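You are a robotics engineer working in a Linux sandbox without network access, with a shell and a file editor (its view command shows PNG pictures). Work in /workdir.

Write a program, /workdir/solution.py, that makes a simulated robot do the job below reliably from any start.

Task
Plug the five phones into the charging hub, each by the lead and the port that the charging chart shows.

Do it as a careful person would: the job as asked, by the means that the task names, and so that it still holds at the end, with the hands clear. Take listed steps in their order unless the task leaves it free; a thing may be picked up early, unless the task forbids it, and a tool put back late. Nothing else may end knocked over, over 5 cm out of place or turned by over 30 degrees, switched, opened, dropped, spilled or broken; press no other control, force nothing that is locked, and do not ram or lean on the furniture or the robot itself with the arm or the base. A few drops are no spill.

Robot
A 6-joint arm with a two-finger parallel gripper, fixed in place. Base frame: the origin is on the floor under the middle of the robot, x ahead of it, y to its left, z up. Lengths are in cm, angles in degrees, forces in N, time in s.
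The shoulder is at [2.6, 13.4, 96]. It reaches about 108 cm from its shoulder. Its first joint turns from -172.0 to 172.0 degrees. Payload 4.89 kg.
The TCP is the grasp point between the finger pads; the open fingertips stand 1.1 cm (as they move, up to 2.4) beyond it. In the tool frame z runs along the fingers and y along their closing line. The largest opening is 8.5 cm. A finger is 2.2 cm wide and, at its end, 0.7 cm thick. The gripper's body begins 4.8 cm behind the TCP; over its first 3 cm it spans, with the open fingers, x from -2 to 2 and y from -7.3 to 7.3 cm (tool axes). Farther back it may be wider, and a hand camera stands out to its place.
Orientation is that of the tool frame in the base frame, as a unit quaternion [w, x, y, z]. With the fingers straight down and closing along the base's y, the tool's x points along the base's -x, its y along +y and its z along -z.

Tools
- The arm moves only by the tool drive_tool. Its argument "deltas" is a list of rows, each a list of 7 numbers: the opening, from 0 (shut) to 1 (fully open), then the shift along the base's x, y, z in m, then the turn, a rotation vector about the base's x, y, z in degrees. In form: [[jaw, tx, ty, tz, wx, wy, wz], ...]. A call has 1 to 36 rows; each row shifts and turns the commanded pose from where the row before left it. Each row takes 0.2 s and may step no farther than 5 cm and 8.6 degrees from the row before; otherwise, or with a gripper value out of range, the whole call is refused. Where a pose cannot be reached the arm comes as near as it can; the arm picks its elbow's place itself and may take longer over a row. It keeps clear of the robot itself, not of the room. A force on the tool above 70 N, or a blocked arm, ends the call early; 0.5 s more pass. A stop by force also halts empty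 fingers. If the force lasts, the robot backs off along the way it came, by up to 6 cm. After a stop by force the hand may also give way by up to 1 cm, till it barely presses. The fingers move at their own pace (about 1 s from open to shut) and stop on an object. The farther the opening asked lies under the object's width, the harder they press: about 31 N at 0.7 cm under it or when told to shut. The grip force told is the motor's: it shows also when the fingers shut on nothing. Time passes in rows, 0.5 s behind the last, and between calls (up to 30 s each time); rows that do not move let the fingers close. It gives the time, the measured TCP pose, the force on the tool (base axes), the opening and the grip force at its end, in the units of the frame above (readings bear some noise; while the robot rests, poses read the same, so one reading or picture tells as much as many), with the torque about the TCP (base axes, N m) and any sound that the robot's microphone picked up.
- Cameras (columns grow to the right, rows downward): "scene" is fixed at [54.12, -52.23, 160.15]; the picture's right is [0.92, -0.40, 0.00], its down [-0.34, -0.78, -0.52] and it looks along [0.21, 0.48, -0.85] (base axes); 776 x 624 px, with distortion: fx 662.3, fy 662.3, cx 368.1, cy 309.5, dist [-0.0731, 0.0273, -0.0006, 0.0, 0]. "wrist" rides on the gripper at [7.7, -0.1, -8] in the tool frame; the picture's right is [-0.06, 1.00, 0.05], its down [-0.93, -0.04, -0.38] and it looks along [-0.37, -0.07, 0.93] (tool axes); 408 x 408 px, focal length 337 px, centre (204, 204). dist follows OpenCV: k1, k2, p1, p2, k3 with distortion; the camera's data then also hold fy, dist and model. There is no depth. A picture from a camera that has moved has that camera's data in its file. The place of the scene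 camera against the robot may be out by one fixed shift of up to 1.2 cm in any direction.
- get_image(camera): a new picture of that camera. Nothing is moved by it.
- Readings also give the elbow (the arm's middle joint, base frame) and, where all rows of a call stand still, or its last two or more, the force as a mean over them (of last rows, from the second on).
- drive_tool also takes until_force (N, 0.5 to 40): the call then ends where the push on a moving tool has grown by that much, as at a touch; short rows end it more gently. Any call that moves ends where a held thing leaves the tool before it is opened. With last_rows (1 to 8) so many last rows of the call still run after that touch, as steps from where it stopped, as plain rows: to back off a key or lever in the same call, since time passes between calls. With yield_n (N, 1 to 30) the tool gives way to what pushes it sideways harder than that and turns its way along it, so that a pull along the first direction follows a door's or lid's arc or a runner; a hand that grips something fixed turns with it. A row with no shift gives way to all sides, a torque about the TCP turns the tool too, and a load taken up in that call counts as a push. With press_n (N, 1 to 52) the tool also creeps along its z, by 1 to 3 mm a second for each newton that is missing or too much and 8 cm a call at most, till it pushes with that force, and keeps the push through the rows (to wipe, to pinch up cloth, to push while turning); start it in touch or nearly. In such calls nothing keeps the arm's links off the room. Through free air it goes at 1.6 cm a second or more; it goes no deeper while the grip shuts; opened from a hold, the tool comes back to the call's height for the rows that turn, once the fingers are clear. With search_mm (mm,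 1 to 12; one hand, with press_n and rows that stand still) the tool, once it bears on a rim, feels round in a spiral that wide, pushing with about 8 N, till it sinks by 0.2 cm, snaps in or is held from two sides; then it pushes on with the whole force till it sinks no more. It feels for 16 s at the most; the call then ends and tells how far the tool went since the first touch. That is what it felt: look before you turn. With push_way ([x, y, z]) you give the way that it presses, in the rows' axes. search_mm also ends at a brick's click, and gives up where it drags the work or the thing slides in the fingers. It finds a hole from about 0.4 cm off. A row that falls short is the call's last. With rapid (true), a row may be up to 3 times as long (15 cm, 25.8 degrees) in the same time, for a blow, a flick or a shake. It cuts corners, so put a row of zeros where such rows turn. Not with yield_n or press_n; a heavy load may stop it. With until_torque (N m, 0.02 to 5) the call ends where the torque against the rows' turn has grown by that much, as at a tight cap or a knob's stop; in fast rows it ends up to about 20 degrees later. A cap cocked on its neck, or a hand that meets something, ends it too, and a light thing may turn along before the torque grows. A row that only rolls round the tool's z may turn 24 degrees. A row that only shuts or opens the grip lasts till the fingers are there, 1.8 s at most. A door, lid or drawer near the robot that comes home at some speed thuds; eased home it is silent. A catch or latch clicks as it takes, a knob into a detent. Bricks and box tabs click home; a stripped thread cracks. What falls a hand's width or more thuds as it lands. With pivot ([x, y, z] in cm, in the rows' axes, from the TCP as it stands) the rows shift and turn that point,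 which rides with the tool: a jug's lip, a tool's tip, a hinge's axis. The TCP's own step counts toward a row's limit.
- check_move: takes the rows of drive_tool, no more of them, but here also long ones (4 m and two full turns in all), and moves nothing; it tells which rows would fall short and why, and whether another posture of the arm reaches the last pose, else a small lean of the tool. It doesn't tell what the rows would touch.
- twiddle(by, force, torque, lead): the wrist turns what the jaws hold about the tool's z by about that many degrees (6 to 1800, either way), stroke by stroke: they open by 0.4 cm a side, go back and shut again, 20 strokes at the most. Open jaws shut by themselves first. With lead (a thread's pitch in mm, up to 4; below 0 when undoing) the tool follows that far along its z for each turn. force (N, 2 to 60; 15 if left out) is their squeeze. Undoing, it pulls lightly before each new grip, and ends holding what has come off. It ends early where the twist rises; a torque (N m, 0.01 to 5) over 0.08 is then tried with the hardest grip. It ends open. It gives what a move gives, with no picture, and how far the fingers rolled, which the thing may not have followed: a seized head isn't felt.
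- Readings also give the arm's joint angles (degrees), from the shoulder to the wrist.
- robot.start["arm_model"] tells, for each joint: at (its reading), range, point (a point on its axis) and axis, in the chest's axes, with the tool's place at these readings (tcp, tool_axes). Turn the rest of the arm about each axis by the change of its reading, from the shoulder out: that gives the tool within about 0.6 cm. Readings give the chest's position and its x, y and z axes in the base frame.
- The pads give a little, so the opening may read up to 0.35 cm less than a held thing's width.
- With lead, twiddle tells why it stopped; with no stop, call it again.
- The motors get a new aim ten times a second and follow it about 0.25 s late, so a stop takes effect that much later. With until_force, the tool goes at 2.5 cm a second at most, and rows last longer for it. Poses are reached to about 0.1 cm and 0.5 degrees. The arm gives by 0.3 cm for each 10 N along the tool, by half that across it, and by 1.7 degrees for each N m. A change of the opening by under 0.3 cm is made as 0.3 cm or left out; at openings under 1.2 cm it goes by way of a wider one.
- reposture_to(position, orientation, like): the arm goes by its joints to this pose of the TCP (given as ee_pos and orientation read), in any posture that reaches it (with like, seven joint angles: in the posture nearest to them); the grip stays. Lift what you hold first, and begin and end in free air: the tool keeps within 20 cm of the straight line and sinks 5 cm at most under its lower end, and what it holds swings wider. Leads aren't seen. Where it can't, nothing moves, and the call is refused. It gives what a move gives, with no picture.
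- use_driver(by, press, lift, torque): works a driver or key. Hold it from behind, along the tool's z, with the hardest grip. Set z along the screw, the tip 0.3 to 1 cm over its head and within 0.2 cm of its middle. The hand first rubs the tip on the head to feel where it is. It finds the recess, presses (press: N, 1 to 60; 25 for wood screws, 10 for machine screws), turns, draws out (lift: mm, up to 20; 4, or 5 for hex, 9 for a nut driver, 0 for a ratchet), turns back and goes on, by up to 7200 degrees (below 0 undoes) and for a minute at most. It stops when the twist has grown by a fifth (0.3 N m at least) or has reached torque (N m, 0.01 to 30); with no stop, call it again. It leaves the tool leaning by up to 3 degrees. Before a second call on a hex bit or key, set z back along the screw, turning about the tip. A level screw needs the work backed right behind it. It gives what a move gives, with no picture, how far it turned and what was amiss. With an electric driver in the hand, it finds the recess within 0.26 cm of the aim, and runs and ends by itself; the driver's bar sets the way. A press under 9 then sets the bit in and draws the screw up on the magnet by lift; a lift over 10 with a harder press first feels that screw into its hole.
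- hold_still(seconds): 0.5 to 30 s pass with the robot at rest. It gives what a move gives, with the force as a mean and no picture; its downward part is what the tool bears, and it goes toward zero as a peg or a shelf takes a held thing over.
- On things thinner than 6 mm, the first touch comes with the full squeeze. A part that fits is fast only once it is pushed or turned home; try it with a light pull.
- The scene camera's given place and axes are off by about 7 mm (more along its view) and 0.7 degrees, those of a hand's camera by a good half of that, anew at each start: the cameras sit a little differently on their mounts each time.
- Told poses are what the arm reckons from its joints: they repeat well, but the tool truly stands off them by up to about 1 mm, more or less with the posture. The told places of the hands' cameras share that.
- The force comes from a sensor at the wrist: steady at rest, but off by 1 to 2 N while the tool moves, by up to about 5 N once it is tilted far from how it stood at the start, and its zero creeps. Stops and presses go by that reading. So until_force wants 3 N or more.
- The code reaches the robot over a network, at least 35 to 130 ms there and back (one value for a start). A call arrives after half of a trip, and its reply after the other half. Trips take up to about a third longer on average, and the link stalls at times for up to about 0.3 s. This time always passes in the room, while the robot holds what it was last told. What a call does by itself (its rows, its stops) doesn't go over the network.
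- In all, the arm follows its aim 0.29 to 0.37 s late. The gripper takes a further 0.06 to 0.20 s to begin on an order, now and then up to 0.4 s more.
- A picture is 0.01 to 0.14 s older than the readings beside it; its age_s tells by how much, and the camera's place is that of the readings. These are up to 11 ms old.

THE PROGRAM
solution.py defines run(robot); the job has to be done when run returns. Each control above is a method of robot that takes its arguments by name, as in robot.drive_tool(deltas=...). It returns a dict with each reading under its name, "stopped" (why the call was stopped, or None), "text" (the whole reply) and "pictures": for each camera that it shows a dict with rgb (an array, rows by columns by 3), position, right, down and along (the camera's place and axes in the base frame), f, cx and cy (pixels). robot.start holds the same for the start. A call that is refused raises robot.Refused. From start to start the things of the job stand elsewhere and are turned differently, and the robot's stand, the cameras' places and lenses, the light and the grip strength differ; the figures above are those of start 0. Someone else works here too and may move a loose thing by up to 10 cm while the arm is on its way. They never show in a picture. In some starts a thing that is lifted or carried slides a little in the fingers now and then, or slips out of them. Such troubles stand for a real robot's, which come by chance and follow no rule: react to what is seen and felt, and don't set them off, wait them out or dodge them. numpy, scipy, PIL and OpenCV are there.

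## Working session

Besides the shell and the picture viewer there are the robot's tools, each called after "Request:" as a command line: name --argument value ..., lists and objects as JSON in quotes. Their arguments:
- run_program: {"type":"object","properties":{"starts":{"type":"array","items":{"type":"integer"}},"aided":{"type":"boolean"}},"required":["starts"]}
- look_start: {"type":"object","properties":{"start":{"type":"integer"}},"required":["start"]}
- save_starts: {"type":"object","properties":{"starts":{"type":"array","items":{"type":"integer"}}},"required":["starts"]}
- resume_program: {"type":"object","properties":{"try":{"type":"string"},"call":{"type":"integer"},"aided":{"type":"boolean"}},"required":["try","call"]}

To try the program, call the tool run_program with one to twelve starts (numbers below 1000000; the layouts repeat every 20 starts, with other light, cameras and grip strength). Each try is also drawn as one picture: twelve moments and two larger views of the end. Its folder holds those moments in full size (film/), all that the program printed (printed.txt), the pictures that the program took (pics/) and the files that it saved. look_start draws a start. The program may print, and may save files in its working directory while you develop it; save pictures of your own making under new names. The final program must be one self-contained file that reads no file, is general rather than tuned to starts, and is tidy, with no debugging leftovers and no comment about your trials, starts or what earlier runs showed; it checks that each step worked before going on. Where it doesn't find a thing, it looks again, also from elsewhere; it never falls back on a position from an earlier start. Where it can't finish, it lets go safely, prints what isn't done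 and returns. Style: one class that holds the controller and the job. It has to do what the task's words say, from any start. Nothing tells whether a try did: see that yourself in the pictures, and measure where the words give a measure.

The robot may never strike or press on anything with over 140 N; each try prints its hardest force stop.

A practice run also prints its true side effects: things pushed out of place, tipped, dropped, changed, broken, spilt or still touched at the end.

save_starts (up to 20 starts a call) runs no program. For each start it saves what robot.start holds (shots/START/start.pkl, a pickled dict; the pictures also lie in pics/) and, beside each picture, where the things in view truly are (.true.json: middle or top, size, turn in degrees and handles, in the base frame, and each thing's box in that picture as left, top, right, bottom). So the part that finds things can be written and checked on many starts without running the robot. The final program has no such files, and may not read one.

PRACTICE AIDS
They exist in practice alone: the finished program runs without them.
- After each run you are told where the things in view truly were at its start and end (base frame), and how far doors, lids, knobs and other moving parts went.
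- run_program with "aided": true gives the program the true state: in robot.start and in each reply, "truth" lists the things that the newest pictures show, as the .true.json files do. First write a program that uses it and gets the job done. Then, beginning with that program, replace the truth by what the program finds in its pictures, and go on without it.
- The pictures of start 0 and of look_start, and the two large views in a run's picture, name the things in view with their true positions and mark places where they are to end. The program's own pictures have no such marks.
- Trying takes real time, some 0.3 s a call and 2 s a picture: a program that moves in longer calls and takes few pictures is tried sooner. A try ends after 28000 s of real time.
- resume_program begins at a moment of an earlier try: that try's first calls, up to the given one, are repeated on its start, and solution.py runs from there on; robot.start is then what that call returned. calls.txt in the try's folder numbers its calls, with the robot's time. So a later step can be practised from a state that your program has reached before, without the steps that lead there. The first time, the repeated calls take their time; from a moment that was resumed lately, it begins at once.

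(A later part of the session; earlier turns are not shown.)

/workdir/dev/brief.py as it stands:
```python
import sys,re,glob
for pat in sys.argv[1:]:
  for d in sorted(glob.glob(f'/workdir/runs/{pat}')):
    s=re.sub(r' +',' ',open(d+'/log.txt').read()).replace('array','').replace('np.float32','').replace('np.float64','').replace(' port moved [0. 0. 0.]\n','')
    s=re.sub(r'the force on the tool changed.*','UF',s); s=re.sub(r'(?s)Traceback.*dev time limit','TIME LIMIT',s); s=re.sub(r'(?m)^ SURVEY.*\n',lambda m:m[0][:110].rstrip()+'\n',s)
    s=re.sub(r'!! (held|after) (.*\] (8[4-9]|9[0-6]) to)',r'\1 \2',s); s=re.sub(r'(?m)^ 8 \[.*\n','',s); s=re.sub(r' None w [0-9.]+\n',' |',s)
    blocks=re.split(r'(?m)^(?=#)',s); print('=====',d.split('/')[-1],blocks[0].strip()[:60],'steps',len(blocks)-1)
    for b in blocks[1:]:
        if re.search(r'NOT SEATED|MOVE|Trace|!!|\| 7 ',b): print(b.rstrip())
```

Request:
run_program --starts '[12,13,18,19,20,21,22,23,24,26,29,34]' --aided true

```text
start 12: the program ran to its end; ended at 1383 s after 1071 calls; force stops 0; side effects: none; picture: runs/015_start12/film.png
truly, at the start (base frame, cm): red lead middle [62.2, 11.8, 73.3]; wide red plug middle [74.7, 9.2, 73.3], turned -153.0 degrees; small red plug middle [72.0, 7.5, 73.3], turned -89.0 degrees; green lead middle [61.4, 19.9, 73.2]; wide green plug middle [75.3, 26.7, 73.3], turned -77.0 degrees; small green plug middle [71.7, 18.5, 73.3], turned -75.0 degrees; grey lead middle [74.1, -16.4, 73.1]; wide grey plug middle [85.6, -20.4, 73.3], turned -149.0 degrees; small grey plug middle [84.4, -24.0, 73.3], turned -105.0 degrees; black lead middle [73.8, -5.4, 73.1]; wide black plug middle [84.6, -7.3, 73.3], turned -145.0 degrees; small black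 plug middle [85.9, -12.2, 73.3], turned -110.0 degrees; orange lead middle [65.8, 34.2, 73.1]; wide orange plug middle [76.5, 36.5, 73.3], turned -102.0 degrees; small orange plug middle [79.8, 34.2, 73.3], turned -73.0 degrees; charger middle [69.2, -47.3, 73.7], turned -93.0 degrees
truly, at the end (base frame, cm): red lead middle [73.7, 6.7, 74.4]; wide red plug middle [83.3, 19.6, 77.1], turned -83.0 degrees; small red plug middle [86.4, -1.8, 77.0], turned -83.0 degrees; green lead middle [68.8, 24.7, 76.3]; wide green plug middle [83.7, 16.2, 77.1], turned -83.0 degrees; small green plug middle [64.3, 37.3, 74.4], turned 163.0 degrees; grey lead middle [76.9, -4.1, 74.8]; wide grey plug middle [84.1, 12.7, 77.1], turned -83.0 degrees; small grey plug middle [88.4, -18.4, 77.1], turned -84.0 degrees; black lead middle [73.9, 15.1, 74.4]; wide black plug middle [84.5, 9.2, 77.1], turned -83.0 degrees; small black plug middle [83.0, 27.0, 77.1], turned -83.0 degrees; orange lead middle [74.2, -3.1, 74.8]; wide orange plug middle [84.9, 5.7, 77.1], turned -83.0 degrees; small orange plug middle [87.4, -10.1, 77.1], turned -83.0 degrees; yellow phone middle [91.5, 28.0, 77.1], turned -83.0 degrees
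seated 9 steps 17

start 13: the program ran to its end; ended at 898 s after 699 calls; force stops 0; side effects: none; picture: runs/015_start13/film.png
truly, at the start (base frame, cm): red lead middle [62.5, 9.2, 73.3]; wide red plug middle [74.8, 9.7, 73.6], turned -100.0 degrees; small red plug middle [73.8, 0.0, 73.5], turned -133.0 degrees; green lead middle [60.4, 31.1, 73.3]; wide green plug middle [73.2, 27.5, 73.6], turned -120.0 degrees; small green plug middle [69.8, 21.9, 73.5], turned -120.0 degrees; grey lead middle [58.8, -22.4, 73.3]; wide grey plug middle [70.8, -15.9, 73.6], turned -122.0 degrees; small grey plug middle [70.6, -32.7, 73.5], turned -101.0 degrees; black lead middle [45.5, -1.4, 73.3]; wide black plug middle [55.0, -0.4, 73.6], turned -129.0 degrees; small black plug middle [57.4, 2.1, 73.5], turned -127.0 degrees; orange lead middle [51.9, 36.4, 73.3]; wide orange plug middle [65.2, 38.3, 73.6], turned -125.0 degrees; small orange plug middle [59.6, 23.2, 73.5], turned -148.0 degrees; charger middle [49.3, -45.1, 75.1], turned -21.0 degrees
truly, at the end (base frame, cm): red lead middle [64.4, 3.5, 74.6]; wide red plug middle [75.6, 14.8, 77.3], turned -88.0 degrees; small red plug middle [75.9, -6.1, 77.6], turned -88.0 degrees; green lead middle [64.8, 21.2, 76.4]; wide green plug middle [75.7, 11.3, 77.3], turned -88.0 degrees; small green plug middle [74.9, 30.8, 77.6], turned 92.0 degrees; grey lead middle [66.7, -8.4, 75.4]; wide grey plug middle [75.7, 7.8, 77.3], turned -88.0 degrees; small grey plug middle [76.5, -24.3, 77.6], turned -89.0 degrees; black lead middle [66.9, 10.7, 75.8]; wide black plug middle [75.9, 4.3, 77.3], turned 92.0 degrees; small black plug middle [75.2, 21.7, 77.6], turned -88.0 degrees;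 orange lead middle [64.1, -8.1, 75.2]; wide orange plug middle [76.0, 0.8, 77.3], turned -88.0 degrees; small orange plug middle [76.2, -15.2, 77.7], turned -89.0 degrees; purple phone middle [85.3, -5.8, 77.6], turned -88.0 degrees
seated 10 steps 10

start 18: the program ran to its end; ended at 909 s after 771 calls; force stops 0; side effects: none; picture: runs/015_start18/film.png
truly, at the start (base frame, cm): red lead middle [68.7, -15.0, 73.0]; wide red plug middle [80.5, -8.8, 73.2], turned -80.0 degrees; small red plug middle [81.5, -15.8, 73.2], turned -74.0 degrees; green lead middle [67.4, 10.7, 73.0]; wide green plug middle [77.9, 7.4, 73.2], turned -90.0 degrees; small green plug middle [78.7, 4.7, 73.1], turned -105.0 degrees; grey lead middle [70.0, -34.7, 73.0]; wide grey plug middle [83.8, -34.2, 73.2], turned -75.0 degrees; small grey plug middle [79.8, -42.3, 73.1], turned -104.0 degrees; black lead middle [67.7, -19.7, 73.0]; wide black plug middle [81.1, -20.3, 73.2], turned -104.0 degrees; small black plug middle [78.7, -26.5, 73.1], turned -109.0 degrees; orange lead middle [60.4, 15.1, 73.0]; wide orange plug middle [74.4, 19.1, 73.2], turned -107.0 degrees; small orange plug middle [70.3, 4.6, 73.1], turned -95.0 degrees
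truly, at the end (base frame, cm): red lead middle [74.9, -9.9, 74.4]; wide red plug middle [86.1, 1.3, 77.0], turned -89.0 degrees; small red plug middle [86.5, -20.1, 77.0], turned -92.0 degrees; green lead middle [76.3, 5.4, 74.4]; wide green plug middle [86.1, -2.2, 77.0], turned -90.0 degrees; small green plug middle [86.6, 17.1, 77.0], turned -90.0 degrees; grey lead middle [76.8, -21.1, 74.7]; wide grey plug middle [86.0, -5.7, 77.0], turned -89.0 degrees; small grey plug middle [86.6, -37.2, 77.0], turned -90.0 degrees; black lead middle [75.9, -1.2, 74.5]; wide black plug middle [86.1, -9.2, 77.0], turned -90.0 degrees; small black plug middle [86.6, 8.6, 77.0], turned -91.0 degrees; orange lead middle [74.4, -20.0, 74.6]; wide orange plug middle [86.1, -12.7, 77.0], turned -90.0 degrees; small orange plug middle [86.6, -28.7, 77.0], turned -90.0 degrees; yellow phone middle [95.3, 8.6, 77.0], turned -90.0 degrees
seated 10 steps 11

start 19: the program ran to its end; ended at 964 s after 769 calls; force stops 0; side effects: none; picture: runs/015_start19/film.png
truly, at the start (base frame, cm): red lead middle [57.2, 5.7, 73.5]; wide red plug middle [68.1, 15.7, 73.7], turned -72.0 degrees; small red plug middle [70.3, 2.4, 73.7], turned -71.0 degrees; green lead middle [53.8, 23.4, 73.5]; wide green plug middle [66.9, 21.6, 73.7], turned -125.0 degrees; small green plug middle [63.5, 18.5, 73.7], turned -73.0 degrees; grey lead middle [60.8, -15.8, 73.5]; wide grey plug middle [72.5, -11.5, 73.7], turned -97.0 degrees; small grey plug middle [73.7, -18.5, 73.7], turned -62.0 degrees; black lead middle [62.0, -4.4, 73.5]; wide black plug middle [76.6, 1.3, 73.7], turned -69.0 degrees; small black plug middle [71.9, -9.9, 73.7], turned -91.0 degrees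; orange lead middle [50.9, 39.0, 73.5]; wide orange plug middle [63.5, 41.4, 73.7], turned -72.0 degrees; small orange plug middle [60.9, 30.6, 73.7], turned -153.0 degrees; charger middle [63.2, -46.9, 74.1], turned -36.0 degrees
truly, at the end (base frame, cm): red lead middle [65.9, 7.5, 75.0]; wide red plug middle [76.4, 19.2, 77.5], turned -86.0 degrees; small red plug middle [78.1, -2.0, 77.6], turned -87.0 degrees; green lead middle [65.2, 25.2, 75.0]; wide green plug middle [76.7, 15.7, 77.5], turned -86.0 degrees; small green plug middle [75.6, 35.0, 77.6], turned -86.0 degrees; grey lead middle [68.7, -3.8, 75.2]; wide grey plug middle [76.9, 12.2, 77.5], turned -86.0 degrees; small grey plug middle [79.4, -19.3, 77.6], turned -86.0 degrees; black lead middle [65.8, 16.8, 75.0]; wide black plug middle [77.1, 8.7, 77.5], turned -86.0 degrees; small black plug middle [76.2, 26.4, 77.6], turned -86.0 degrees; orange lead middle [65.9, -3.3, 75.2]; wide orange plug middle [77.3, 5.2, 77.4], turned -85.0 degrees; small orange plug middle [78.8, -10.7, 77.6], turned -86.0 degrees; yellow phone middle [85.1, 27.0, 77.6], turned -86.0 degrees
seated 10 steps 11

start 20: the program ran to its end; ended at 1381 s after 1111 calls; force stops 0; side effects: none; picture: runs/015_start20/film.png
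truly, at the start (base frame, cm): red lead middle [71.3, -3.7, 72.8]; wide red plug middle [86.7, -1.5, 73.0], turned -112.0 degrees; small red plug middle [80.0, -8.6, 73.0], turned -75.0 degrees; green lead middle [74.2, 9.9, 73.0]; wide green plug middle [83.9, 13.0, 73.0], turned -100.0 degrees; small green plug middle [87.7, 12.3, 73.0], turned -60.0 degrees; grey lead middle [63.8, -34.5, 72.8]; wide grey plug middle [73.3, -29.1, 73.0], turned -95.0 degrees; small grey plug middle [78.3, -34.3, 73.0], turned -90.0 degrees; black lead middle [66.2, -17.5, 72.8]; wide black plug middle [79.9, -16.4, 73.0], turned -119.0 degrees; small black plug middle [75.6, -27.3, 73.0], turned -94.0 degrees; orange lead middle [64.8, 10.4, 72.8]; wide orange plug middle [79.1, 17.2, 73.0], turned -80.0 degrees; small orange plug middle [73.5, 11.5, 73.0], turned -70.0 degrees
truly, at the end (base frame, cm): red lead middle [77.2, -8.9, 74.0]; wide red plug middle [88.5, 2.2, 76.8], turned -90.0 degrees; small red plug middle [88.4, -19.0, 76.9], turned -91.0 degrees; green lead middle [79.0, 9.7, 75.9]; wide green plug middle [88.5, -1.3, 76.8], turned -91.0 degrees; small green plug middle [88.9, 18.1, 77.0], turned 90.0 degrees; grey lead middle [78.9, -20.4, 74.6]; wide grey plug middle [88.4, -4.8, 76.8], turned -90.0 degrees; small grey plug middle [88.2, -36.6, 77.0], turned -91.0 degrees; black lead middle [73.9, 4.8, 73.5]; wide black plug middle [88.4, -8.3, 76.8], turned -91.0 degrees; small black plug middle [67.1, 23.1, 73.3], turned -15.0 degrees; orange lead middle [76.4, -19.9, 74.4]; wide orange plug middle [88.4, -11.8, 76.8], turned -91.0 degrees; small orange plug middle [88.3, -27.8, 77.0], turned -91.0 degrees; yellow phone middle [97.7, 9.2, 77.0], turned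 -91.0 degrees
seated 9 steps 18

start 21: the program ran to its end; ended at 923 s after 708 calls; force stops 0; side effects: none; picture: runs/015_start21/film.png
truly, at the start (base frame, cm): red lead middle [52.6, -23.9, 73.2]; wide red plug middle [61.3, -16.6, 73.5], turned -59.0 degrees; small red plug middle [65.3, -17.7, 73.4], turned -56.0 degrees; green lead middle [59.2, -0.1, 73.2]; wide green plug middle [73.2, 0.3, 73.5], turned -73.0 degrees; small green plug middle [69.5, -5.1, 73.4], turned -116.0 degrees; grey lead middle [53.4, -37.0, 73.2]; wide grey plug middle [65.7, -35.3, 73.5], turned -78.0 degrees; small grey plug middle [64.8, -43.3, 73.4], turned -133.0 degrees; black lead middle [51.8, -33.6, 73.3]; wide black plug middle [60.0, -27.6, 73.5], turned -95.0 degrees; small black plug middle [64.6, -27.5, 73.4], turned -50.0 degrees; orange lead middle [49.5, 12.1, 73.2]; wide orange plug middle [64.2, 18.3, 73.5], turned -72.0 degrees; small orange plug middle [59.3, 5.5, 73.4], turned -90.0 degrees; yellow phone middle [83.3, 1.4, 77.4], turned -95.0 degrees
truly, at the end (base frame, cm): red lead middle [61.3, -14.6, 74.8]; wide red plug middle [73.6, -5.0, 77.2], turned -95.0 degrees; small red plug middle [72.0, -26.2, 77.3], turned -95.0 degrees; green lead middle [64.4, -0.7, 74.7]; wide green plug middle [73.3, -8.5, 77.2], turned -95.0 degrees; small green plug middle [75.1, 10.9, 77.3], turned -96.0 degrees; grey lead middle [62.3, -26.8, 75.1]; wide grey plug middle [73.0, -12.0, 77.2], turned -94.0 degrees; small grey plug middle [70.5, -43.6, 77.4], turned -95.0 degrees; black lead middle [62.5, -6.7, 74.8]; wide black plug middle [72.7, -15.5, 77.2], turned -95.0 degrees; small black plug middle [74.4, 2.1, 77.4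], turned -95.0 degrees; orange lead middle [59.8, -25.7, 75.0]; wide orange plug middle [72.4, -19.0, 77.2], turned -94.0 degrees; small orange plug middle [71.3, -34.9, 77.4], turned -95.0 degrees; yellow phone middle [83.3, 1.3, 77.4], turned -95.0 degrees
seated 10 steps 10

start 22: the program ran to its end; ended at 1219 s after 950 calls; force stops 0; side effects: none; picture: runs/015_start22/film.png
truly, at the start (base frame, cm): red lead middle [64.9, -14.5, 73.4]; wide red plug middle [77.8, -11.6, 73.6], turned -92.0 degrees; small red plug middle [77.5, -18.2, 73.6], turned -92.0 degrees; green lead middle [58.2, -12.3, 73.5]; wide green plug middle [65.5, -0.7, 73.6], turned -68.0 degrees; small green plug middle [65.8, -5.2, 73.6], turned -6.0 degrees; grey lead middle [61.5, -32.4, 73.4]; wide grey plug middle [74.9, -26.2, 73.6], turned -86.0 degrees; small grey plug middle [73.2, -37.1, 73.6], turned -78.0 degrees; black lead middle [55.8, -23.0, 73.4]; wide black plug middle [67.4, -16.7, 73.6], turned -82.0 degrees; small black plug middle [67.7, -20.8, 73.6], turned -52.0 degrees; orange lead middle [66.9, 14.8, 73.4]; wide orange plug middle [80.7, 8.9, 73.6], turned -115.0 degrees; small orange plug middle [70.9, 3.3, 73.6], turned -144.0 degrees
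truly, at the end (base frame, cm): red lead middle [70.6, -15.0, 74.7]; wide red plug middle [82.0, -4.2, 77.3], turned -89.0 degrees; small red plug middle [82.1, -25.1, 77.6], turned -89.0 degrees; green lead middle [71.5, 1.7, 76.5]; wide green plug middle [81.9, -7.7, 77.4], turned -89.0 degrees; grey lead middle [72.7, -27.0, 75.4]; wide grey plug middle [82.1, -11.2, 77.3], turned -89.0 degrees; small grey plug middle [82.3, -43.3, 77.6], turned -89.0 degrees; black lead middle [71.6, -3.2, 75.7]; wide black plug middle [82.1, -14.7, 77.3], turned -90.0 degrees; small black plug middle [81.7, 2.8, 77.7], turned -90.0 degrees; orange lead middle [70.2, -26.1, 74.8]; wide orange plug middle [82.2, -18.2, 77.3], turned -88.0 degrees; small orange plug middle [82.2, -34.2, 77.6], turned -90.0 degrees; yellow phone middle [91.1, 2.9, 77.7], turned -89.0 degrees; purple phone middle [91.4, -25.0, 77.7], turned -89.0 degrees
seated 10 steps 15

start 23: the program ran to its end; ended at 928 s after 731 calls; force stops 0; side effects: none; picture: runs/015_start23/film.png
truly, at the start (base frame, cm): red lead middle [47.6, 1.3, 72.5]; wide red plug middle [60.3, 6.0, 72.8], turned -101.0 degrees; small red plug middle [59.7, -0.5, 72.7], turned -80.0 degrees; green lead middle [52.1, 19.8, 72.7]; wide green plug middle [66.7, 18.4, 72.8], turned -124.0 degrees; small green plug middle [60.6, 11.6, 72.7], turned -108.0 degrees; grey lead middle [56.5, -17.6, 72.7]; wide grey plug middle [69.4, -20.4, 72.8], turned -111.0 degrees; small grey plug middle [66.5, -25.9, 72.7], turned -117.0 degrees; black lead middle [57.8, -14.4, 72.7]; wide black plug middle [69.0, -7.0, 72.8], turned -69.0 degrees; small black plug middle [70.7, -13.4, 72.7], turned -72.0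 degrees; orange lead middle [52.8, 24.0, 72.6]; wide orange plug middle [62.3, 32.2, 72.8], turned -24.0 degrees; small orange plug middle [63.0, 25.4, 72.7], turned -113.0 degrees
truly, at the end (base frame, cm): red lead middle [59.1, 0.7, 74.3]; wide red plug middle [69.6, 12.5, 76.5], turned -83.0 degrees; small red plug middle [71.3, -8.3, 76.8], turned -85.0 degrees; green lead middle [58.6, 15.9, 74.9]; wide green plug middle [70.0, 9.1, 76.5], turned -85.0 degrees; small green plug middle [68.4, 28.6, 76.8], turned -85.0 degrees; grey lead middle [62.1, -11.1, 74.3]; wide grey plug middle [70.3, 5.6, 76.5], turned -83.0 degrees; small grey plug middle [72.8, -26.3, 76.8], turned -85.0 degrees; black lead middle [59.1, 11.3, 74.8]; wide black plug middle [70.6, 2.1, 76.5], turned -85.0 degrees; small black plug middle [69.1, 19.6, 76.8], turned -86.0 degrees; orange lead middle [59.4, -9.6, 74.2]; wide orange plug middle [70.9, -1.4, 76.5], turned -85.0 degrees; small orange plug middle [72.1, -17.3, 76.8], turned -86.0 degrees; yellow phone middle [78.3, 20.3, 76.8], turned -85.0 degrees
seated 10 steps 12

start 24: the program ran to its end; ended at 1030 s after 890 calls; force stops 0; side effects: none; picture: runs/015_start24/film.png
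truly, at the start (base frame, cm): red lead middle [71.8, 12.8, 73.4]; wide red plug middle [80.7, 12.8, 73.7], turned -128.0 degrees; small red plug middle [86.3, 11.3, 73.6], turned -85.0 degrees; green lead middle [70.1, 29.5, 73.6]; wide green plug middle [82.8, 28.3, 73.7], turned -109.0 degrees; small green plug middle [80.5, 22.1, 73.6], turned -109.0 degrees; grey lead middle [73.0, -30.0, 73.4]; wide grey plug middle [77.6, -23.8, 73.7], turned -93.0 degrees; small grey plug middle [83.5, -19.9, 73.6], turned -25.0 degrees; black lead middle [70.3, -8.9, 73.4]; wide black plug middle [83.5, -2.0, 73.7], turned -38.0 degrees; small black plug middle [80.4, -15.1, 73.6], turned -86.0 degrees; orange lead middle [61.3, 25.8, 73.4]; wide orange plug middle [73.3, 31.4, 73.7], turned -79.0 degrees; small orange plug middle [74.3, 24.9, 73.6], turned -79.0 degrees
truly, at the end (base frame, cm): red lead middle [77.6, 6.5, 74.7]; wide red plug middle [87.6, 18.6, 77.4], turned -84.0 degrees; small red plug middle [90.2, -2.5, 77.6], turned -85.0 degrees; green lead middle [76.8, 25.3, 76.2]; wide green plug middle [88.0, 15.1, 77.4], turned -84.0 degrees; small green plug middle [86.1, 34.4, 77.6], turned 96.0 degrees; grey lead middle [80.9, -4.1, 75.5]; wide grey plug middle [88.4, 11.6, 77.4], turned -83.0 degrees; small grey plug middle [92.1, -19.9, 77.6], turned -84.0 degrees; black lead middle [79.8, 12.4, 76.1]; wide black plug middle [88.8, 8.1, 77.4], turned -83.0 degrees; small black plug middle [87.1, 25.7, 77.6], turned -84.0 degrees; orange lead middle [78.2, -4.7, 74.9]; wide orange plug middle [89.1, 4.6, 77.4], turned -83.0 degrees; small orange plug middle [91.1, -11.2, 77.6], turned -84.0 degrees; yellow phone middle [96.0, 26.7, 77.6], turned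 -84.0 degrees
seated 10 steps 14

start 26: the program ran to its end; ended at 1141 s after 871 calls; force stops 0; side effects: none; picture: runs/015_start26/film.png
truly, at the start (base frame, cm): red lead middle [66.3, -16.0, 73.7]; wide red plug middle [77.8, -9.4, 73.9], turned -74.0 degrees; small red plug middle [79.2, -15.8, 73.8], turned -74.0 degrees; green lead middle [68.3, -4.8, 73.6]; wide green plug middle [78.0, -1.8, 73.9], turned -111.0 degrees; small green plug middle [82.8, -7.0, 73.8], turned -99.0 degrees; grey lead middle [63.6, -39.9, 73.6]; wide grey plug middle [77.4, -36.1, 73.9], turned -102.0 degrees; small grey plug middle [74.0, -48.6, 73.8], turned -87.0 degrees; black lead middle [58.1, -23.6, 73.7]; wide black plug middle [71.0, -22.1, 73.9], turned -98.0 degrees; small black plug middle [70.4, -28.5, 73.8], turned -98.0 degrees; orange lead middle [66.9, 13.8, 73.6]; wide orange plug middle [77.1, 20.2, 73.9], turned -92.0 degrees; small orange plug middle [80.8, 11.7, 73.8], turned -100.0 degrees; yellow phone middle [95.7, 2.2, 77.6], turned -95.0 degrees
truly, at the end (base frame, cm): red lead middle [73.8, -14.0, 75.2]; wide red plug middle [85.9, -4.3, 77.6], turned -95.0 degrees; small red plug middle [84.5, -25.9, 77.6], turned -96.0 degrees; green lead middle [76.0, 1.4, 75.0]; wide green plug middle [85.5, -7.8, 77.6], turned -94.0 degrees; small green plug middle [87.9, 11.3, 77.6], turned -95.0 degrees; grey lead middle [74.7, -25.9, 75.2]; wide grey plug middle [85.2, -11.3, 77.6], turned -95.0 degrees; small grey plug middle [83.0, -42.5, 77.6], turned -96.0 degrees; black lead middle [75.9, -7.0, 75.3]; wide black plug middle [84.9, -14.7, 77.6], turned -95.0 degrees; small black plug middle [87.2, 3.0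, 77.6], turned -95.0 degrees; orange lead middle [72.2, -24.8, 75.3]; wide orange plug middle [84.6, -18.2, 77.6], turned -95.0 degrees; small orange plug middle [83.7, -34.2, 77.6], turned -95.0 degrees; yellow phone middle [95.7, 2.2, 77.6], turned -95.0 degrees
seated 10 steps 12

start 29: the program ran to its end; ended at 920 s after 711 calls; force stops 0; side effects: none; picture: runs/015_start29/film.png
truly, at the start (base frame, cm): red lead middle [53.5, -15.5, 73.3]; wide red plug middle [61.7, -5.1, 73.4], turned -53.0 degrees; small red plug middle [65.5, -10.4, 73.4], turned -53.0 degrees; green lead middle [45.7, 6.5, 73.2]; wide green plug middle [56.7, 7.5, 73.4], turned -143.0 degrees; small green plug middle [57.3, -3.0, 73.4], turned -117.0 degrees; grey lead middle [59.3, -27.6, 73.2]; wide grey plug middle [72.5, -33.8, 73.4], turned -135.0 degrees; small grey plug middle [66.6, -36.1, 73.4], turned -118.0 degrees; black lead middle [51.5, -18.6, 73.5]; wide black plug middle [63.2, -17.3, 73.5], turned -96.0 degrees; small black plug middle [64.8, -23.6, 73.4], turned -108.0 degrees; orange lead middle [52.6, 18.0, 73.2]; wide orange plug middle [66.0, 20.3, 73.4], turned -57.0 degrees; small orange plug middle [62.5, 10.6, 73.4], turned -96.0 degrees; purple phone middle [83.3, -20.1, 77.3], turned -88.0 degrees
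truly, at the end (base frame, cm): red lead middle [62.5, -10.2, 74.6]; wide red plug middle [73.3, 0.8, 77.2], turned -87.0 degrees; small red plug middle [74.4, -20.5, 77.3], turned -88.0 degrees; green lead middle [63.0, 6.5, 76.3]; wide green plug middle [73.5, -2.7, 77.2], turned -88.0 degrees; small green plug middle [72.9, 16.7, 77.3], turned 92.0 degrees; grey lead middle [64.9, -22.2, 75.1]; wide grey plug middle [73.6, -6.2, 77.2], turned -88.0 degrees; small grey plug middle [75.2, -37.8, 77.3], turned -88.0 degrees; black lead middle [62.4, -2.7, 76.0]; wide black plug middle [73.8, -9.6, 77.2], turned 91.0 degrees; small black plug middle [73.3, 8.0, 77.3], turned -87.0 degrees; orange lead middle [62.3, -20.9, 75.0]; wide orange plug middle [73.9, -13.2, 77.2], turned -87.0 degrees; small orange plug middle [74.8, -29.1, 77.2], turned -88.0 degrees; yellow phone middle [82.2, 8.3, 77.3], turned -88.0 degrees
seated 10 steps 10

start 34: the program ran to its end; ended at 929 s after 721 calls; force stops 0; side effects: none; picture: runs/015_start34/film.png
truly, at the start (base frame, cm): red lead middle [54.1, -6.6, 72.9]; wide red plug middle [66.7, -10.4, 73.0], turned -140.0 degrees; small red plug middle [60.2, -19.1, 73.0], turned -110.0 degrees; green lead middle [61.7, 1.5, 72.8]; wide green plug middle [75.7, -0.3, 73.0], turned -126.0 degrees; small green plug middle [70.0, 0.5, 73.0], turned -48.0 degrees; grey lead middle [45.3, -28.5, 72.7]; wide grey plug middle [55.8, -23.7, 73.0], turned -129.0 degrees; small grey plug middle [58.9, -35.0, 73.0], turned -99.0 degrees; black lead middle [60.6, -34.2, 72.8]; wide black plug middle [71.6, -26.9, 73.0], turned -71.0 degrees; small black plug middle [73.7, -33.2, 73.0], turned -71.0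 degrees; orange lead middle [50.2, 2.6, 72.9]; wide orange plug middle [62.4, 11.1, 73.0], turned -50.0 degrees; small orange plug middle [61.9, 1.9, 73.0], turned -76.0 degrees; pink phone middle [86.7, 10.7, 77.1], turned -93.0 degrees
truly, at the end (base frame, cm): red lead middle [64.8, -14.2, 74.3]; wide red plug middle [76.9, -4.9, 76.8], turned -92.0 degrees; small red plug middle [75.7, -25.7, 77.1], turned -93.0 degrees; green lead middle [65.6, 2.0, 74.7]; wide green plug middle [76.7, -8.4, 76.7], turned 87.0 degrees; small green plug middle [77.3, 11.2, 77.1], turned -92.0 degrees; grey lead middle [66.4, -27.6, 74.6]; wide grey plug middle [76.6, -11.9, 76.8], turned -92.0 degrees; small grey plug middle [74.8, -44.1, 77.1], turned -93.0 degrees; black lead middle [67.2, -4.5, 74.5]; wide black plug middle [76.4, -15.4, 76.7], turned -92.0 degrees; small black plug middle [76.9, 2.0, 77.1], turned -93.0 degrees; orange lead middle [63.7, -25.7, 74.6]; wide orange plug middle [76.2, -18.9, 76.8], turned -92.0 degrees; small orange plug middle [75.3, -34.9, 77.1], turned -93.0 degrees; purple phone middle [85.1, -26.1, 77.1], turned -93.0 degrees
seated 10 steps 11
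```

```bash
cd /workdir && python3 dev/brief.py '015_start12' | cut -c1-330; python3 dev/brief.py '015_start20' | cut -c1-330
```

```text
===== 015_start12 t 69.8 origin [85.44 12.86 77.15] yaw 6.90 sides [7, -15, 4, steps 16
#9 t=754 call=577 green
 91 small green plug side 10.8 depth 4.9 yaw 75 
 fit z 0.37 [76. -2. -3.] sup 0.92 sw -0.06 (([0.12, 0.15, 0.04]), 179, 90) | shift 0.00 skew 0 pitch 0 open 2.05 cost 0.4 
 take small green plug True w 1.12 F 41.3 tips 0.62 dtable 0.00
 draw 68 [0.6 0.8 0.7 0.7 0.8 0.6] False
 NOT SEATED
 laid cost 0.2 bend 80 side -13 depth 27 off [2.6 1.2 0.7] yaw 5 90 h 1.7
#10 t=845 call=644 green
 101 wide green plug side -10.6 depth 27.4 yaw -98 !!TWIN
 fit z 0.83 [-98. 1. 15.] sup 0.71 sw 0.01 (([-11.04, -39.41, -0.4 ]), 35, 55) | shift -0.20 skew 0 pitch 0 open 2.05 cost 4.0 LOOSE
 102 small green plug side 27.3 depth 11.6 yaw 8 
 fit z 1.18 [ 5. -12. 14.] sup 0.60 sw -0.13 (([ 0.18, -0.01, -0.05]), 138, 55) | shift -0.20 skew 0 pitch 0 open 2.05 cost 4.0 LOOSE
 take small green plug True w 0.89 F 40.8 tips 0.08 dtable 0.03
 draw 68 [0.7 0.5 0.2 0.5 0.8 0.4] False
 NOT SEATED
 laid cost 0.2 bend 80 side -12 depth 27 off [36.2 1.3 0.3] yaw 146 90 h 0.9
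#12 t=1059 call=789 green
 121 small green plug side 28.9 depth 15.7 yaw 68 
 fit z 0.63 [ 71. -15. -3.] sup 0.92 sw -0.06 (([ 0.08, 0.16, -0. ]), -180, 74) | shift -0.20 skew 0 pitch 0 open 2.05 cost 4.0 LOOSE
 take small green plug True w 1.19 F 41.0 tips 0.11 dtable 0.03
 NOT SEATED
#13 t=1115 call=835 green
 131 small green plug side 27.0 depth 18.5 yaw 75 
 fit z 0.86 [ 79. -28. -4.] sup 0.91 sw -0.07 (([ 0.1 , 0.15, -0.04]), -178, 62) | shift -0.20 skew 0 pitch 0 open 2.05 cost 4.0 LOOSE
 take small green plug True w 1.19 F 40.6 tips 0.11 dtable 0.00
 NOT SEATED
#14 t=1172 call=882 green
 141 small green plug side 26.8 depth 18.5 yaw 68 
 fit z 1.04 [ 74. -34. -5.] sup 0.92 sw -0.08 (([0.08, 0.11, 0.04]), -180, 56) | shift -0.20 skew 0 pitch 0 open 2.05 cost 4.0 LOOSE
 take small green plug True w 1.19 F 40.5 tips 0.11 dtable -0.01
 NOT SEATED
#15 t=1228 call=927 green
 151 small green plug side 26.8 depth 18.5 yaw 68 
 fit z 1.15 [ 76. -39. -2.] sup 0.91 sw -0.08 (([ 0.08, 0.15, -0.06]), -178, 49) | shift -0.20 skew 0 pitch 0 open 2.05 cost 4.0 LOOSE
 take small green plug True w 1.19 F 40.7 tips 0.12 dtable -0.01
 NOT SEATED
#16 t=1285 call=974 green
 161 small green plug side 26.8 depth 18.5 yaw 68 
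 fit z 1.30 [ 76. -43. -3.] sup 0.88 sw -0.08 (([ 0.06, 0.06, -0.02]), -177, 44) | shift -0.20 skew 0 pitch 0 open 2.05 cost 4.0 LOOSE
 take small green plug True w 1.19 F 40.3 tips 0.08 dtable 0.02
 NOT SEATED
 SURVEY? 17 small green plug (([64.3 , 37.32, 73.55]), (0.72)) ([64.3, 37.3, 74.4], 42, [72.7, 76.0])
 SURVEY? 18 small green plug (([64.4 , 37.22, 73.55]), (0.65)) ([64.3, 37.3, 74.4], 42, [72.7, 76.0])
 SURVEY? 19 small green plug (([64.19, 37.27, 73.55]), (0.67)) ([64.3, 37.3, 74.4], 42, [72.7, 76.0])
 SURVEY? 20 small green plug (([64.65, 37.28, 73.55]), (0.67)) ([64.3, 37.3, 74.4], 42, [72.7, 76.0])
===== 015_start20 t 77.9 origin [89.74 -4.81 76.82] yaw -0.66 sides [7, -14, 4 steps 16
#5 t=430 call=352 black
 51 small black plug side -22.6 depth 13.9 yaw 0 
 fit z 0.34 [-3. -3. -2.] sup 0.82 sw -0.01 (([ 0.07, 0.05, -0.01]), 1, 90) | shift 1.60 skew 0 pitch 0 open 2.05 cost 4.1 LOOSE
 52 wide black plug side -11.6 depth 9.9 yaw -30 
 fit z 0.35 [-28. -3. -1.] sup 0.67 sw -0.03 (([0.02, 0.04, 0. ]), 1, 90) | shift -0.20 skew 0 pitch 0 open 2.50 cost 1.7 SWEEP
 take small black plug True w 1.28 F 30.5 tips 0.11 dtable -0.02
 draw 68 [1. 0.9 1.1 0.6 0.6 0.6] False
 MOVE False 412 [68.05, 9.72, 75.37] [-0.9, -1.1, 1.9] None row 10: UF
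 NOT SEATED
 laid cost 0.2 bend 120 side -19 depth 20 off [0.4 1.4 0.4] yaw -10 90 h 0.9
#7 t=638 call=498 black
 71 small black plug side 25.9 depth 26.2 yaw 60 
 fit z 0.63 [ 69. -13. -3.] sup 0.91 sw -0.02 (([-0. , 0.17, -0.06]), 1, 77) | shift -0.20 skew 0 pitch 0 open 2.05 cost 4.0 LOOSE
 take small black plug True w 1.28 F 31.0 tips 0.11 dtable 0.02
 NOT SEATED
#8 t=696 call=546 black
 81 small black plug side 26.5 depth 23.2 yaw 60 
 fit z 0.67 [ 62. -14. 1.] sup 0.92 sw -0.02 (([ 0.02, 0.13, -0. ]), 0, 75) | shift -0.20 skew 0 pitch 0 open 2.05 cost 4.0 LOOSE
 take small black plug True w 1.28 F 30.7 tips 0.13 dtable 0.00
 NOT SEATED
#9 t=754 call=594 black
 91 small black plug side 26.4 depth 23.2 yaw 60 
 fit z 0.65 [ 62. -15. 0.] sup 0.90 sw -0.02 (([ 0.02, 0.17, -0.12]), 0, 74) | shift -0.20 skew 0 pitch 0 open 2.05 cost 4.0 LOOSE
 take small black plug True w 1.28 F 30.8 tips 0.11 dtable 0.00
 NOT SEATED
#10 t=812 call=642 black
 101 small black plug side 26.4 depth 23.2 yaw 60 
 fit z 0.69 [ 62. -15. -2.] sup 0.90 sw -0.02 (([ 0.08, 0.15, -0.08]), 1, 74) | shift -0.20 skew 0 pitch 0 open 2.05 cost 4.0 LOOSE
 take small black plug True w 1.28 F 30.6 tips 0.11 dtable 0.00
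 NOT SEATED
#11 t=871 call=690 black
 111 small black plug side 26.4 depth 23.2 yaw 60 
 fit z 0.64 [ 62. -16. -2.] sup 0.89 sw -0.02 (([ 0. , 0.17, -0.13]), 1, 74) | shift -0.20 skew 0 pitch 0 open 2.05 cost 4.0 LOOSE
 take small black plug True w 1.28 F 31.5 tips 0.11 dtable 0.01
 NOT SEATED
#12 t=929 call=738 black
 121 small black plug side 26.2 depth 23.2 yaw 60 
 fit z 0.68 [ 62. -16. -1.] sup 0.90 sw -0.02 (([ 0.03, 0.15, -0.08]), 1, 74) | shift -0.20 skew 0 pitch 0 open 2.05 cost 4.0 LOOSE
 take small black plug True w 1.28 F 30.4 tips 0.09 dtable 0.01
 NOT SEATED
```

```bash
cd /workdir && for s in 13 18 19 21 22 23 24 26 29 34; do python3 dev/brief.py 015_start$s | cut -c1-230; done
```

```text
===== 015_start13 t 68.5 origin [77.03 7.85 77.3 ] yaw 1.59 sides [7, -14, 3,  steps 10
#4 t=340 call=275 green
 41 small green plug side 28.1 depth 17.0 yaw 60 
 fit z 0.34 [61. -1. -4.] sup 0.90 sw 0.01 (([ 0.05, 0.11, -0.08]), -180, 90) | shift -0.20 skew 0 pitch 0 open 2.05 cost 0.0 
 MOVE False 290 [58.65, 35.43, 84.43] [0.3, 0.2, 0.0] None 
 take small green plug True w 1.32 F 34.1 tips 0.09 dtable 0.03
 held 92.0 [ 0.09 -0. -2.04] 90 to home [-1.6 -0.01 0.03]
 7 [-0.32 -0.02 -0.03] [-0.8, -0.4, 0.9] | 13 [ 0.12 0.01 -0.01] [-1.7, -0.5, 0.4] snap w 1.32
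 after 91.0 [ 0.07 0.04 -2.07] 90 to home [-0.1 0.05 0.03]
===== 015_start18 t 69.4 origin [87.39 -5.72 76.92] yaw -0.01 sides [7, -14, 4 steps 10
#1 t=81 call=89 green
 11 small green plug side 10.3 depth 8.8 yaw -15 
 fit z 0.42 [-14. -4. -3.] sup 0.92 sw -0.06 (([ 0.13, -0.04, 0.04]), 1, 90) | shift 0.00 skew 0 pitch 0 open 1.70 cost 1.8 
 12 wide green plug side 13.0 depth 9.8 yaw 0 
 fit z 0.52 [ 0. -3. -3.] sup 0.92 sw -0.05 (([ 0.02, -0.08, 0.03]), 0, 89) | shift 2.53 skew 0 pitch 0 open 2.05 cost 4.8 LOOSE
 take small green plug True w 1.23 F 28.1 tips 0.47 dtable 0.00
 draw 68 [0.6 1. 0.6 0.7 0.4 0.6] False
 held -90.0 [-0.14 0.06 -2.51] 90 to home [-1.39 0.25 0.02]
 7 [-0.66 -0. -0.04] [0.6, -0.8, 1.6] | 7 [-0.23 0.06 0.03] [-0.5, -0.8, -1.3] | 13 [0.16 0.02 0.08] [-2.1, -0.2, -1.6] snap w 1.23
 after -90.0 [-0.15 0.03 -2.46] 89 to home [0.01 0.05 0.12]
 laid cost 2.0 bend 90 side -7 depth 27 off [0.6 1.3 0.5] yaw 9 90 h 0.9
===== 015_start19 t 123.5 origin [78.15 12.26 77.44] yaw 3.89 sides [7, -14, 3 steps 10
#9 t=786 call=631 orange
 91 wide orange plug side 30.0 depth 13.1 yaw 22 
 fit z 0.40 [18. -5. -3.] sup 0.90 sw 0.01 (([-0.04, -0.08, -0.01]), 0, 90) | shift -0.20 skew 0 pitch 0 open 2.50 cost 0.0 
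 take wide orange plug True w 1.66 F 27.5 tips 0.10 dtable -0.05
 draw 68 [0.7 0.7 0.9 0.7 0.5 0.4] False
 !! held -86.0 [ 0.11 0.05 -2.18] 102 to home [-1.75 0.22 -0.14]
 7 [-0.73 0.04 -0.17] [-0.1, 0.7, -3.8] | 22 [-0.49 0.01 -0.16] [-2.9, 0.3, -4.1] | 40 [ 0.41 0.02 -0.04] [-4.4, -2.0, -0.1] snap w 1.66
 after -86.0 [-0.25 -0.01 -2.15] 95 to home [-0.06 0.01 -0.14]
 laid cost 0.2 bend 110 side -38 depth 20 off [ 2.5 -1. 0.5] yaw -24 90 h 0.8
===== 015_start21 t 69.7 origin [ 74.27 -12.15 77.22] yaw -4.91 sides [7, -14, steps 10
#3 t=244 call=207 red
 31 small red plug side -6.3 depth 8.4 yaw 38 
 fit z 0.38 [34. -1. -7.] sup 0.91 sw -0.03 (([ 0.03, -0.06, 0.02]), 0, 90) | shift -0.20 skew 0 pitch 0 open 2.05 cost 0.1 
 take small red plug True w 1.24 F 29.3 tips 0.10 dtable 0.04
 draw 68 [0.5 0.9 0.9 0.9 1.1 0.9] False
 held -95.0 [ 0.12 0.07 -2.2 ] 90 to home [-1.49 0.07 0.01]
 7 [-0.76 -0.02 0.01] [0.3, -0.3, 2.2] | 7 [-0.33 0.04 0.05] [-0.2, -0.5, -0.5] | 13 [-0.01 -0.02 0.03] [-1.5, 0.2, -1.2] snap w 1.24
 after -95.0 [ 0.15 0.1 -2.14] 90 to home [-0.08 0.09 0.01]
 laid cost 1.0 bend -120 side 11 depth 18 off [ 1.5 -0. 0.4] yaw 20 90 h 0.9
#7 t=578 call=448 grey
 71 wide grey plug side -23.9 depth 6.5 yaw 15 
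 fit z 0.43 [12. -1. 7.] sup 0.88 sw -0.01 (([-0.03, -0.1 , -0.03]), 0, 90) | shift -0.20 skew 0 pitch 0 open 2.50 cost 0.0 
 take wide grey plug True w 1.68 F 29.7 tips 0.11 dtable 0.01
 draw 68 [0.4 0.5 0.1 0.7 0.8 0.8] False
 held -94.0 [ 0.2 0.03 -2.07] 90 to home [-1.52 0.21 -0.02]
 7 [-0.92 0.02 0.03] [-1.1, 0.3, 0.8] | 7 [-0.51 -0.01 0.05] [-1.3, -0.1, -0.8] | 22 [0.01 0.01 0.04] [-2.1, -0.8, -0.8] snap w 1.68
 after -95.0 [ 0.21 0.03 -2.12] 90 to home [-0. 0.04 -0.02]
 laid cost 0.1 bend 90 side -36 depth 26 off [ 4.2 -0.7 0.4] yaw -18 90 h 0.8
===== 015_start22 t 77.4 origin [ 83.41 -11.17 77.38] yaw 0.68 sides [7, -14,  steps 15
#8 t=705 call=523 black
 81 small black plug side 29.0 depth 21.1 yaw 82 
 fit z 0.27 [83. 1. 0.] sup 0.85 sw 0.07 (([ 0.02, 0.16, -0.27]), 180, 90) | shift -0.20 skew 0 pitch 0 open 2.05 cost 0.0 
 take small black plug True w 1.48 F 38.8 tips 0.09 dtable 0.01
 NOT SEATED
#9 t=752 call=566 black
 91 small black plug side 29.0 depth 21.1 yaw 82 
 fit z 0.31 [82. 0. -1.] sup 0.82 sw 0.08 (([ 0.09, 0.15, -0.32]), -180, 90) | shift -0.20 skew 0 pitch 0 open 2.05 cost 3.0 
 take small black plug True w 1.52 F 38.6 tips 0.09 dtable 0.02
 NOT SEATED
#10 t=803 call=611 black
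 101 small black plug side 29.0 depth 21.3 yaw 82 
 fit z 0.32 [83. 1. -2.] sup 0.86 sw 0.07 (([ 0.07, 0.13, -0.39]), -179, 90) | shift -1.70 skew 0 pitch 0 open 2.05 cost 4.0 LOOSE
 take small black plug True w 1.52 F 38.5 tips 0.11 dtable -0.01
 NOT SEATED
#11 t=851 call=653 black
 111 small black plug side 29.0 depth 21.3 yaw 82 
 fit z 0.34 [82. 0. -1.] sup 0.84 sw 0.08 (([ 0.09, 0.14, -0.38]), -180, 90) | shift 1.10 skew 0 pitch 0 open 2.05 cost 4.0 LOOSE
 take small black plug True w 1.52 F 39.1 tips 0.09 dtable 0.00
 NOT SEATED
#12 t=900 call=696 black
 121 small black plug side 29.0 depth 21.3 yaw 82 
 fit z 0.30 [82. 0. -1.] sup 0.80 sw 0.08 (([ 0.08, 0.13, -0.42]), 180, 90) | shift -3.25 skew -6 pitch 0 open 1.25 cost 4.3 LOOSE
 take small black plug True w 0.16 F 33.4 tips 0.11 dtable 0.01
 NOT SEATED
#13 t=961 call=744 black
 131 small black plug side 29.9 depth 23.7 yaw 75 
 fit z 0.20 [72. 2. -3.] sup 0.82 sw 0.03 (([ 0.15, 0.14, -0.21]), 0, 90) | shift -0.20 skew 0 pitch 0 open 2.05 cost 0.0 
 take small black plug True w 1.33 F 38.4 tips 0.10 dtable 0.01
 held -89.0 [-0.05 -0.05 -2.18] 90 to home [-1.63 0.03 -0.1 ]
 7 [-0.74 0.03 -0.05] [-0.6, 0.7, 2.0] | 7 [-0.29 0.01 0.03] [-1.5, 0.6, -0.5] | 13 [ 0.08 -0.01 0.05] [-2.6, 0.6, -1.2] snap w 1.33
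 after -89.0 [-0.08 0.01 -2.17] 90 to home [-0.23 0.01 -0. ]
 SURVEY? 14 small grey plug (([ 74. , -37.01, 73.75]), (1.16)) ([73.2, -37.1, 73.6], 90, [73.2, 74.0])
===== 015_start23 t 67.2 origin [71.58 5.72 76.58] yaw 4.62 sides [7, -14, 3,  steps 10
===== 015_start24 t 68.8 origin [89.65 11.77 77.45] yaw 6.31 sides [7, -14, 4, steps 12
#4 t=343 call=298 orange
 41 small orange plug side -32.9 depth 22.5 yaw -82 
 fit z 0.74 [-84. -0. -1.] sup 0.91 sw 0.00 (([ 0.03, -0.07, -0.02]), 0, 92) | shift -0.90 skew 0 pitch 0 open 2.05 cost 4.0 LOOSE
 take small orange plug True w 1.23 F 42.0 tips 0.09 dtable 0.02
 MOVE False 328 [72.19, -23.34, 76.01] [0.2, 0.0, 1.5] None row 10: UF
 NOT SEATED
#5 t=402 call=347 orange
 51 small orange plug side -33.8 depth 21.1 yaw -75 
 fit z 0.71 [-74. -4. -2.] sup 0.91 sw 0.01 (([ 0.07, -0.06, -0.03]), 0, 89) | shift -0.20 skew 0 pitch 0 open 2.05 cost 4.0 LOOSE
 take small orange plug True w 1.29 F 40.3 tips 0.37 dtable 0.00
 NOT SEATED
#11 t=853 call=726 grey
 111 wide grey plug side -33.5 depth 15.6 yaw 8 
 fit z 0.27 [ 4. -2. 4.] sup 0.86 sw 0.04 (([ 0.06, 0.03, -0.18]), 0, 90) | shift -0.20 skew 0 pitch 0 open 2.50 cost 0.0 
 take wide grey plug True w 1.68 F 41.6 tips 0.09 dtable 0.00
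 draw 68 [0.7 0.9 0.7 1.2 0.4 0.8] False
 !! held -83.0 [ 0.11 0.02 -2.29] 98 to home [-1.69 0.06 -0.25]
 7 [-0.51 0.01 -0. ] [-0.7, -0.2, 0.2] | 22 [-0.21 -0. 0.04] [1.2, 0.1, -0.8] | 40 [ 0.43 -0.01 0.05] [-4.8, 0.1, 2.3] snap w 1.68
 after -84.0 [-0.16 -0.02 -2.24] 93 to home [ 0.01 -0.03 -0.15]
 laid cost 0.1 bend 90 side -36 depth 26 off [ 3.8 -0.9 0.3] yaw -13 90 h 0.8
===== 015_start26 t 70.7 origin [ 86.51 -11.32 77.64] yaw -5.14 sides [7, -15, steps 11
#7 t=577 call=459 grey
 71 wide grey plug side -25.7 depth 6.4 yaw -15 
 fit z 0.33 [-13. -7. -1.] sup 0.59 sw -0.04 (([ 0.99, -0.22, -0.15]), -1, 90) | shift -0.20 skew 0 pitch 0 open 2.50 cost 0.0 
 take wide grey plug True w 1.73 F 31.0 tips 0.11 dtable 0.01
 draw 68 [1.5 1.9 1.3 1.2 0.9 1.4] False
 held -95.0 [-0.69 0.01 -2.09] 90 to home [-2.66 0.16 -0.04]
 7 [ 0.26 -0.02 -0.03] [-4.6, -0.1, 0.1] | 22 [ 0.46 -0.02 -0. ] [-1.6, -0.4, -0.6] | 40 [ 0.47 -0.02 -0.01] [-5.7, -0.2, 0.4] | 7 [ 0.23 0.02 -0.01] [-3.6, -0.8, -2.2] | 22 [ 0.45 -0.02 -0. ] [-2.0, -1.2, -1.1] | 40 [ 0.45 -0.01 
 MOVE False 569 [64.72, -9.37, 76.14] [0.3, -0.8, 1.0] None row 10: UF
 NOT SEATED
 laid cost 0.1 bend 90 side -36 depth 26 off [ 5.4 -2.7 0.4] yaw 36 90 h 0.8
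===== 015_start29 t 69.2 origin [74.92 -6.11 77.2 ] yaw 2.38 sides [7, -14, 4, steps 10
#4 t=346 call=275 black
 41 wide black plug side -11.3 depth 23.5 yaw -75 
 fit z 0.58 [-76. -8. 1.] sup 0.85 sw -0.02 (([ 0.03, 0.01, -0.02]), 180, 81) | shift -0.20 skew 0 pitch 0 open 2.50 cost 0.0 
 take wide black plug True w 1.68 F 32.3 tips 0.13 dtable -0.02
 !! held 92.0 [ 0.24 0. -1.85] 82 to home [-1.7 -0.07 0.21]
 7 [-0.89 -0.02 0.09] [-0.3, 0.1, 2.0] | 22 [ 0.08 -0.02 -0.27] [-0.3, -0.8, -2.2] snap w 1.68
 after 92.0 [ 0.17 -0.02 -1.8 ] 88 to home [ 0.01 -0.05 0.01]
#10 t=837 call=638 green
 101 small green plug side 28.5 depth 17.2 yaw 68 
 fit z 0.40 [69. -2. -6.] sup 0.92 sw -0.05 (([ 0.05, 0.13, -0.01]), -180, 90) | shift -0.20 skew 0 pitch 0 open 2.05 cost 0.0 
 take small green plug True w 1.24 F 32.7 tips 0.13 dtable 0.00
 held 93.0 [ 0.03 -0.03 -2.17] 90 to home [-1.61 0.07 -0.01]
 7 [-0.52 0.05 0.02] [-1.0, 0.7, 0.7] | 13 [-0.48 0.04 0.02] [-0.2, -0.9, -0.3] | 7 [-0.28 -0.04 0.05] [-0.4, 0.1, -0.9] | 13 [-0.01 -0.02 0.04] [-1.8, 0.4, -1.5] snap w 1.24
 after 92.0 [ 0.02 0.03 -2.2 ] 90 to home [-0.21 0.01 -0.01]
 CHECK h0 0.05/0.06 p0 -0.02/0.15 h1 0.03/0.00 p1 0.07/0.21 h2 0.02/0.05 p2 -0.02/0.11 h3 0.05/-0.01 p3 0.03/0.11 h4 0.04/0.04 p4 0.04/0.14
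===== 015_start34 t 71.5 origin [ 77.82 -11.94 76.8 ] yaw -2.64 sides [7, -14, steps 10
```

```bash
cd /workdir && cat dev/sv.py dev/ev.py dev/mv.py; python3 dev/sv.py 015_start12:9,10,11,12 015_start20:5,6,7
```

```text
from lib import *
# top view mosaics of surveys: run:step ...
def top(D,step,size=7):
    vs=V(D,f'survey{step}'); a,l=heading(D.yaw),heading(D.yaw+90)
    pts=lattice(np.r_[D.origin[:2],D.table+.5],-l,np.arange(-44,48,1/size),-a,np.arange(-3,34,1/size)); best=np.zeros(pts.shape[:2]); im=np.zeros(pts.shape,np.float32)
    for v in vs:
        w=in_sight(v,pts)/np.linalg.norm(pts-v.position,axis=2); m=w>best; im[m]=sample(v,pts)[m]; best=np.maximum(best,w)
    return bgr(im)
if __name__=='__main__':
    ims=[]
    for a in sys.argv[1:]:
        r,st=a.split(':'); D=load(r)
        ims+=[label(top(D,int(s)),f'{r} {s}') for s in st.split(',')]
    mont(ims,2)
from lib import *
# usage: ev.py n run:step,step ...
ims=[]; n=int(sys.argv[1])
for a in sys.argv[2:]:
    r,st=a.split(':'); D=load(r)
    for s in st.split(','): ims+=event_pics(D,int(s),260,n)
mont(ims,6 if n==1 else n+2,scale=1)
from lib import *
D=load(sys.argv[1])
for r in sys.argv[2:]:
  a,b=map(int,r.split('-'))
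  for n,k,d,x in D.moves:
    if a<=n<=b: print(n,*[f'{p}={q}' for p,q in k.items() if p!='push_way'],d,x['ee_pos'],x['ft_force'],x['grip_width'],x['heard'] or '',(x['stopped'] or '')[:50])
```

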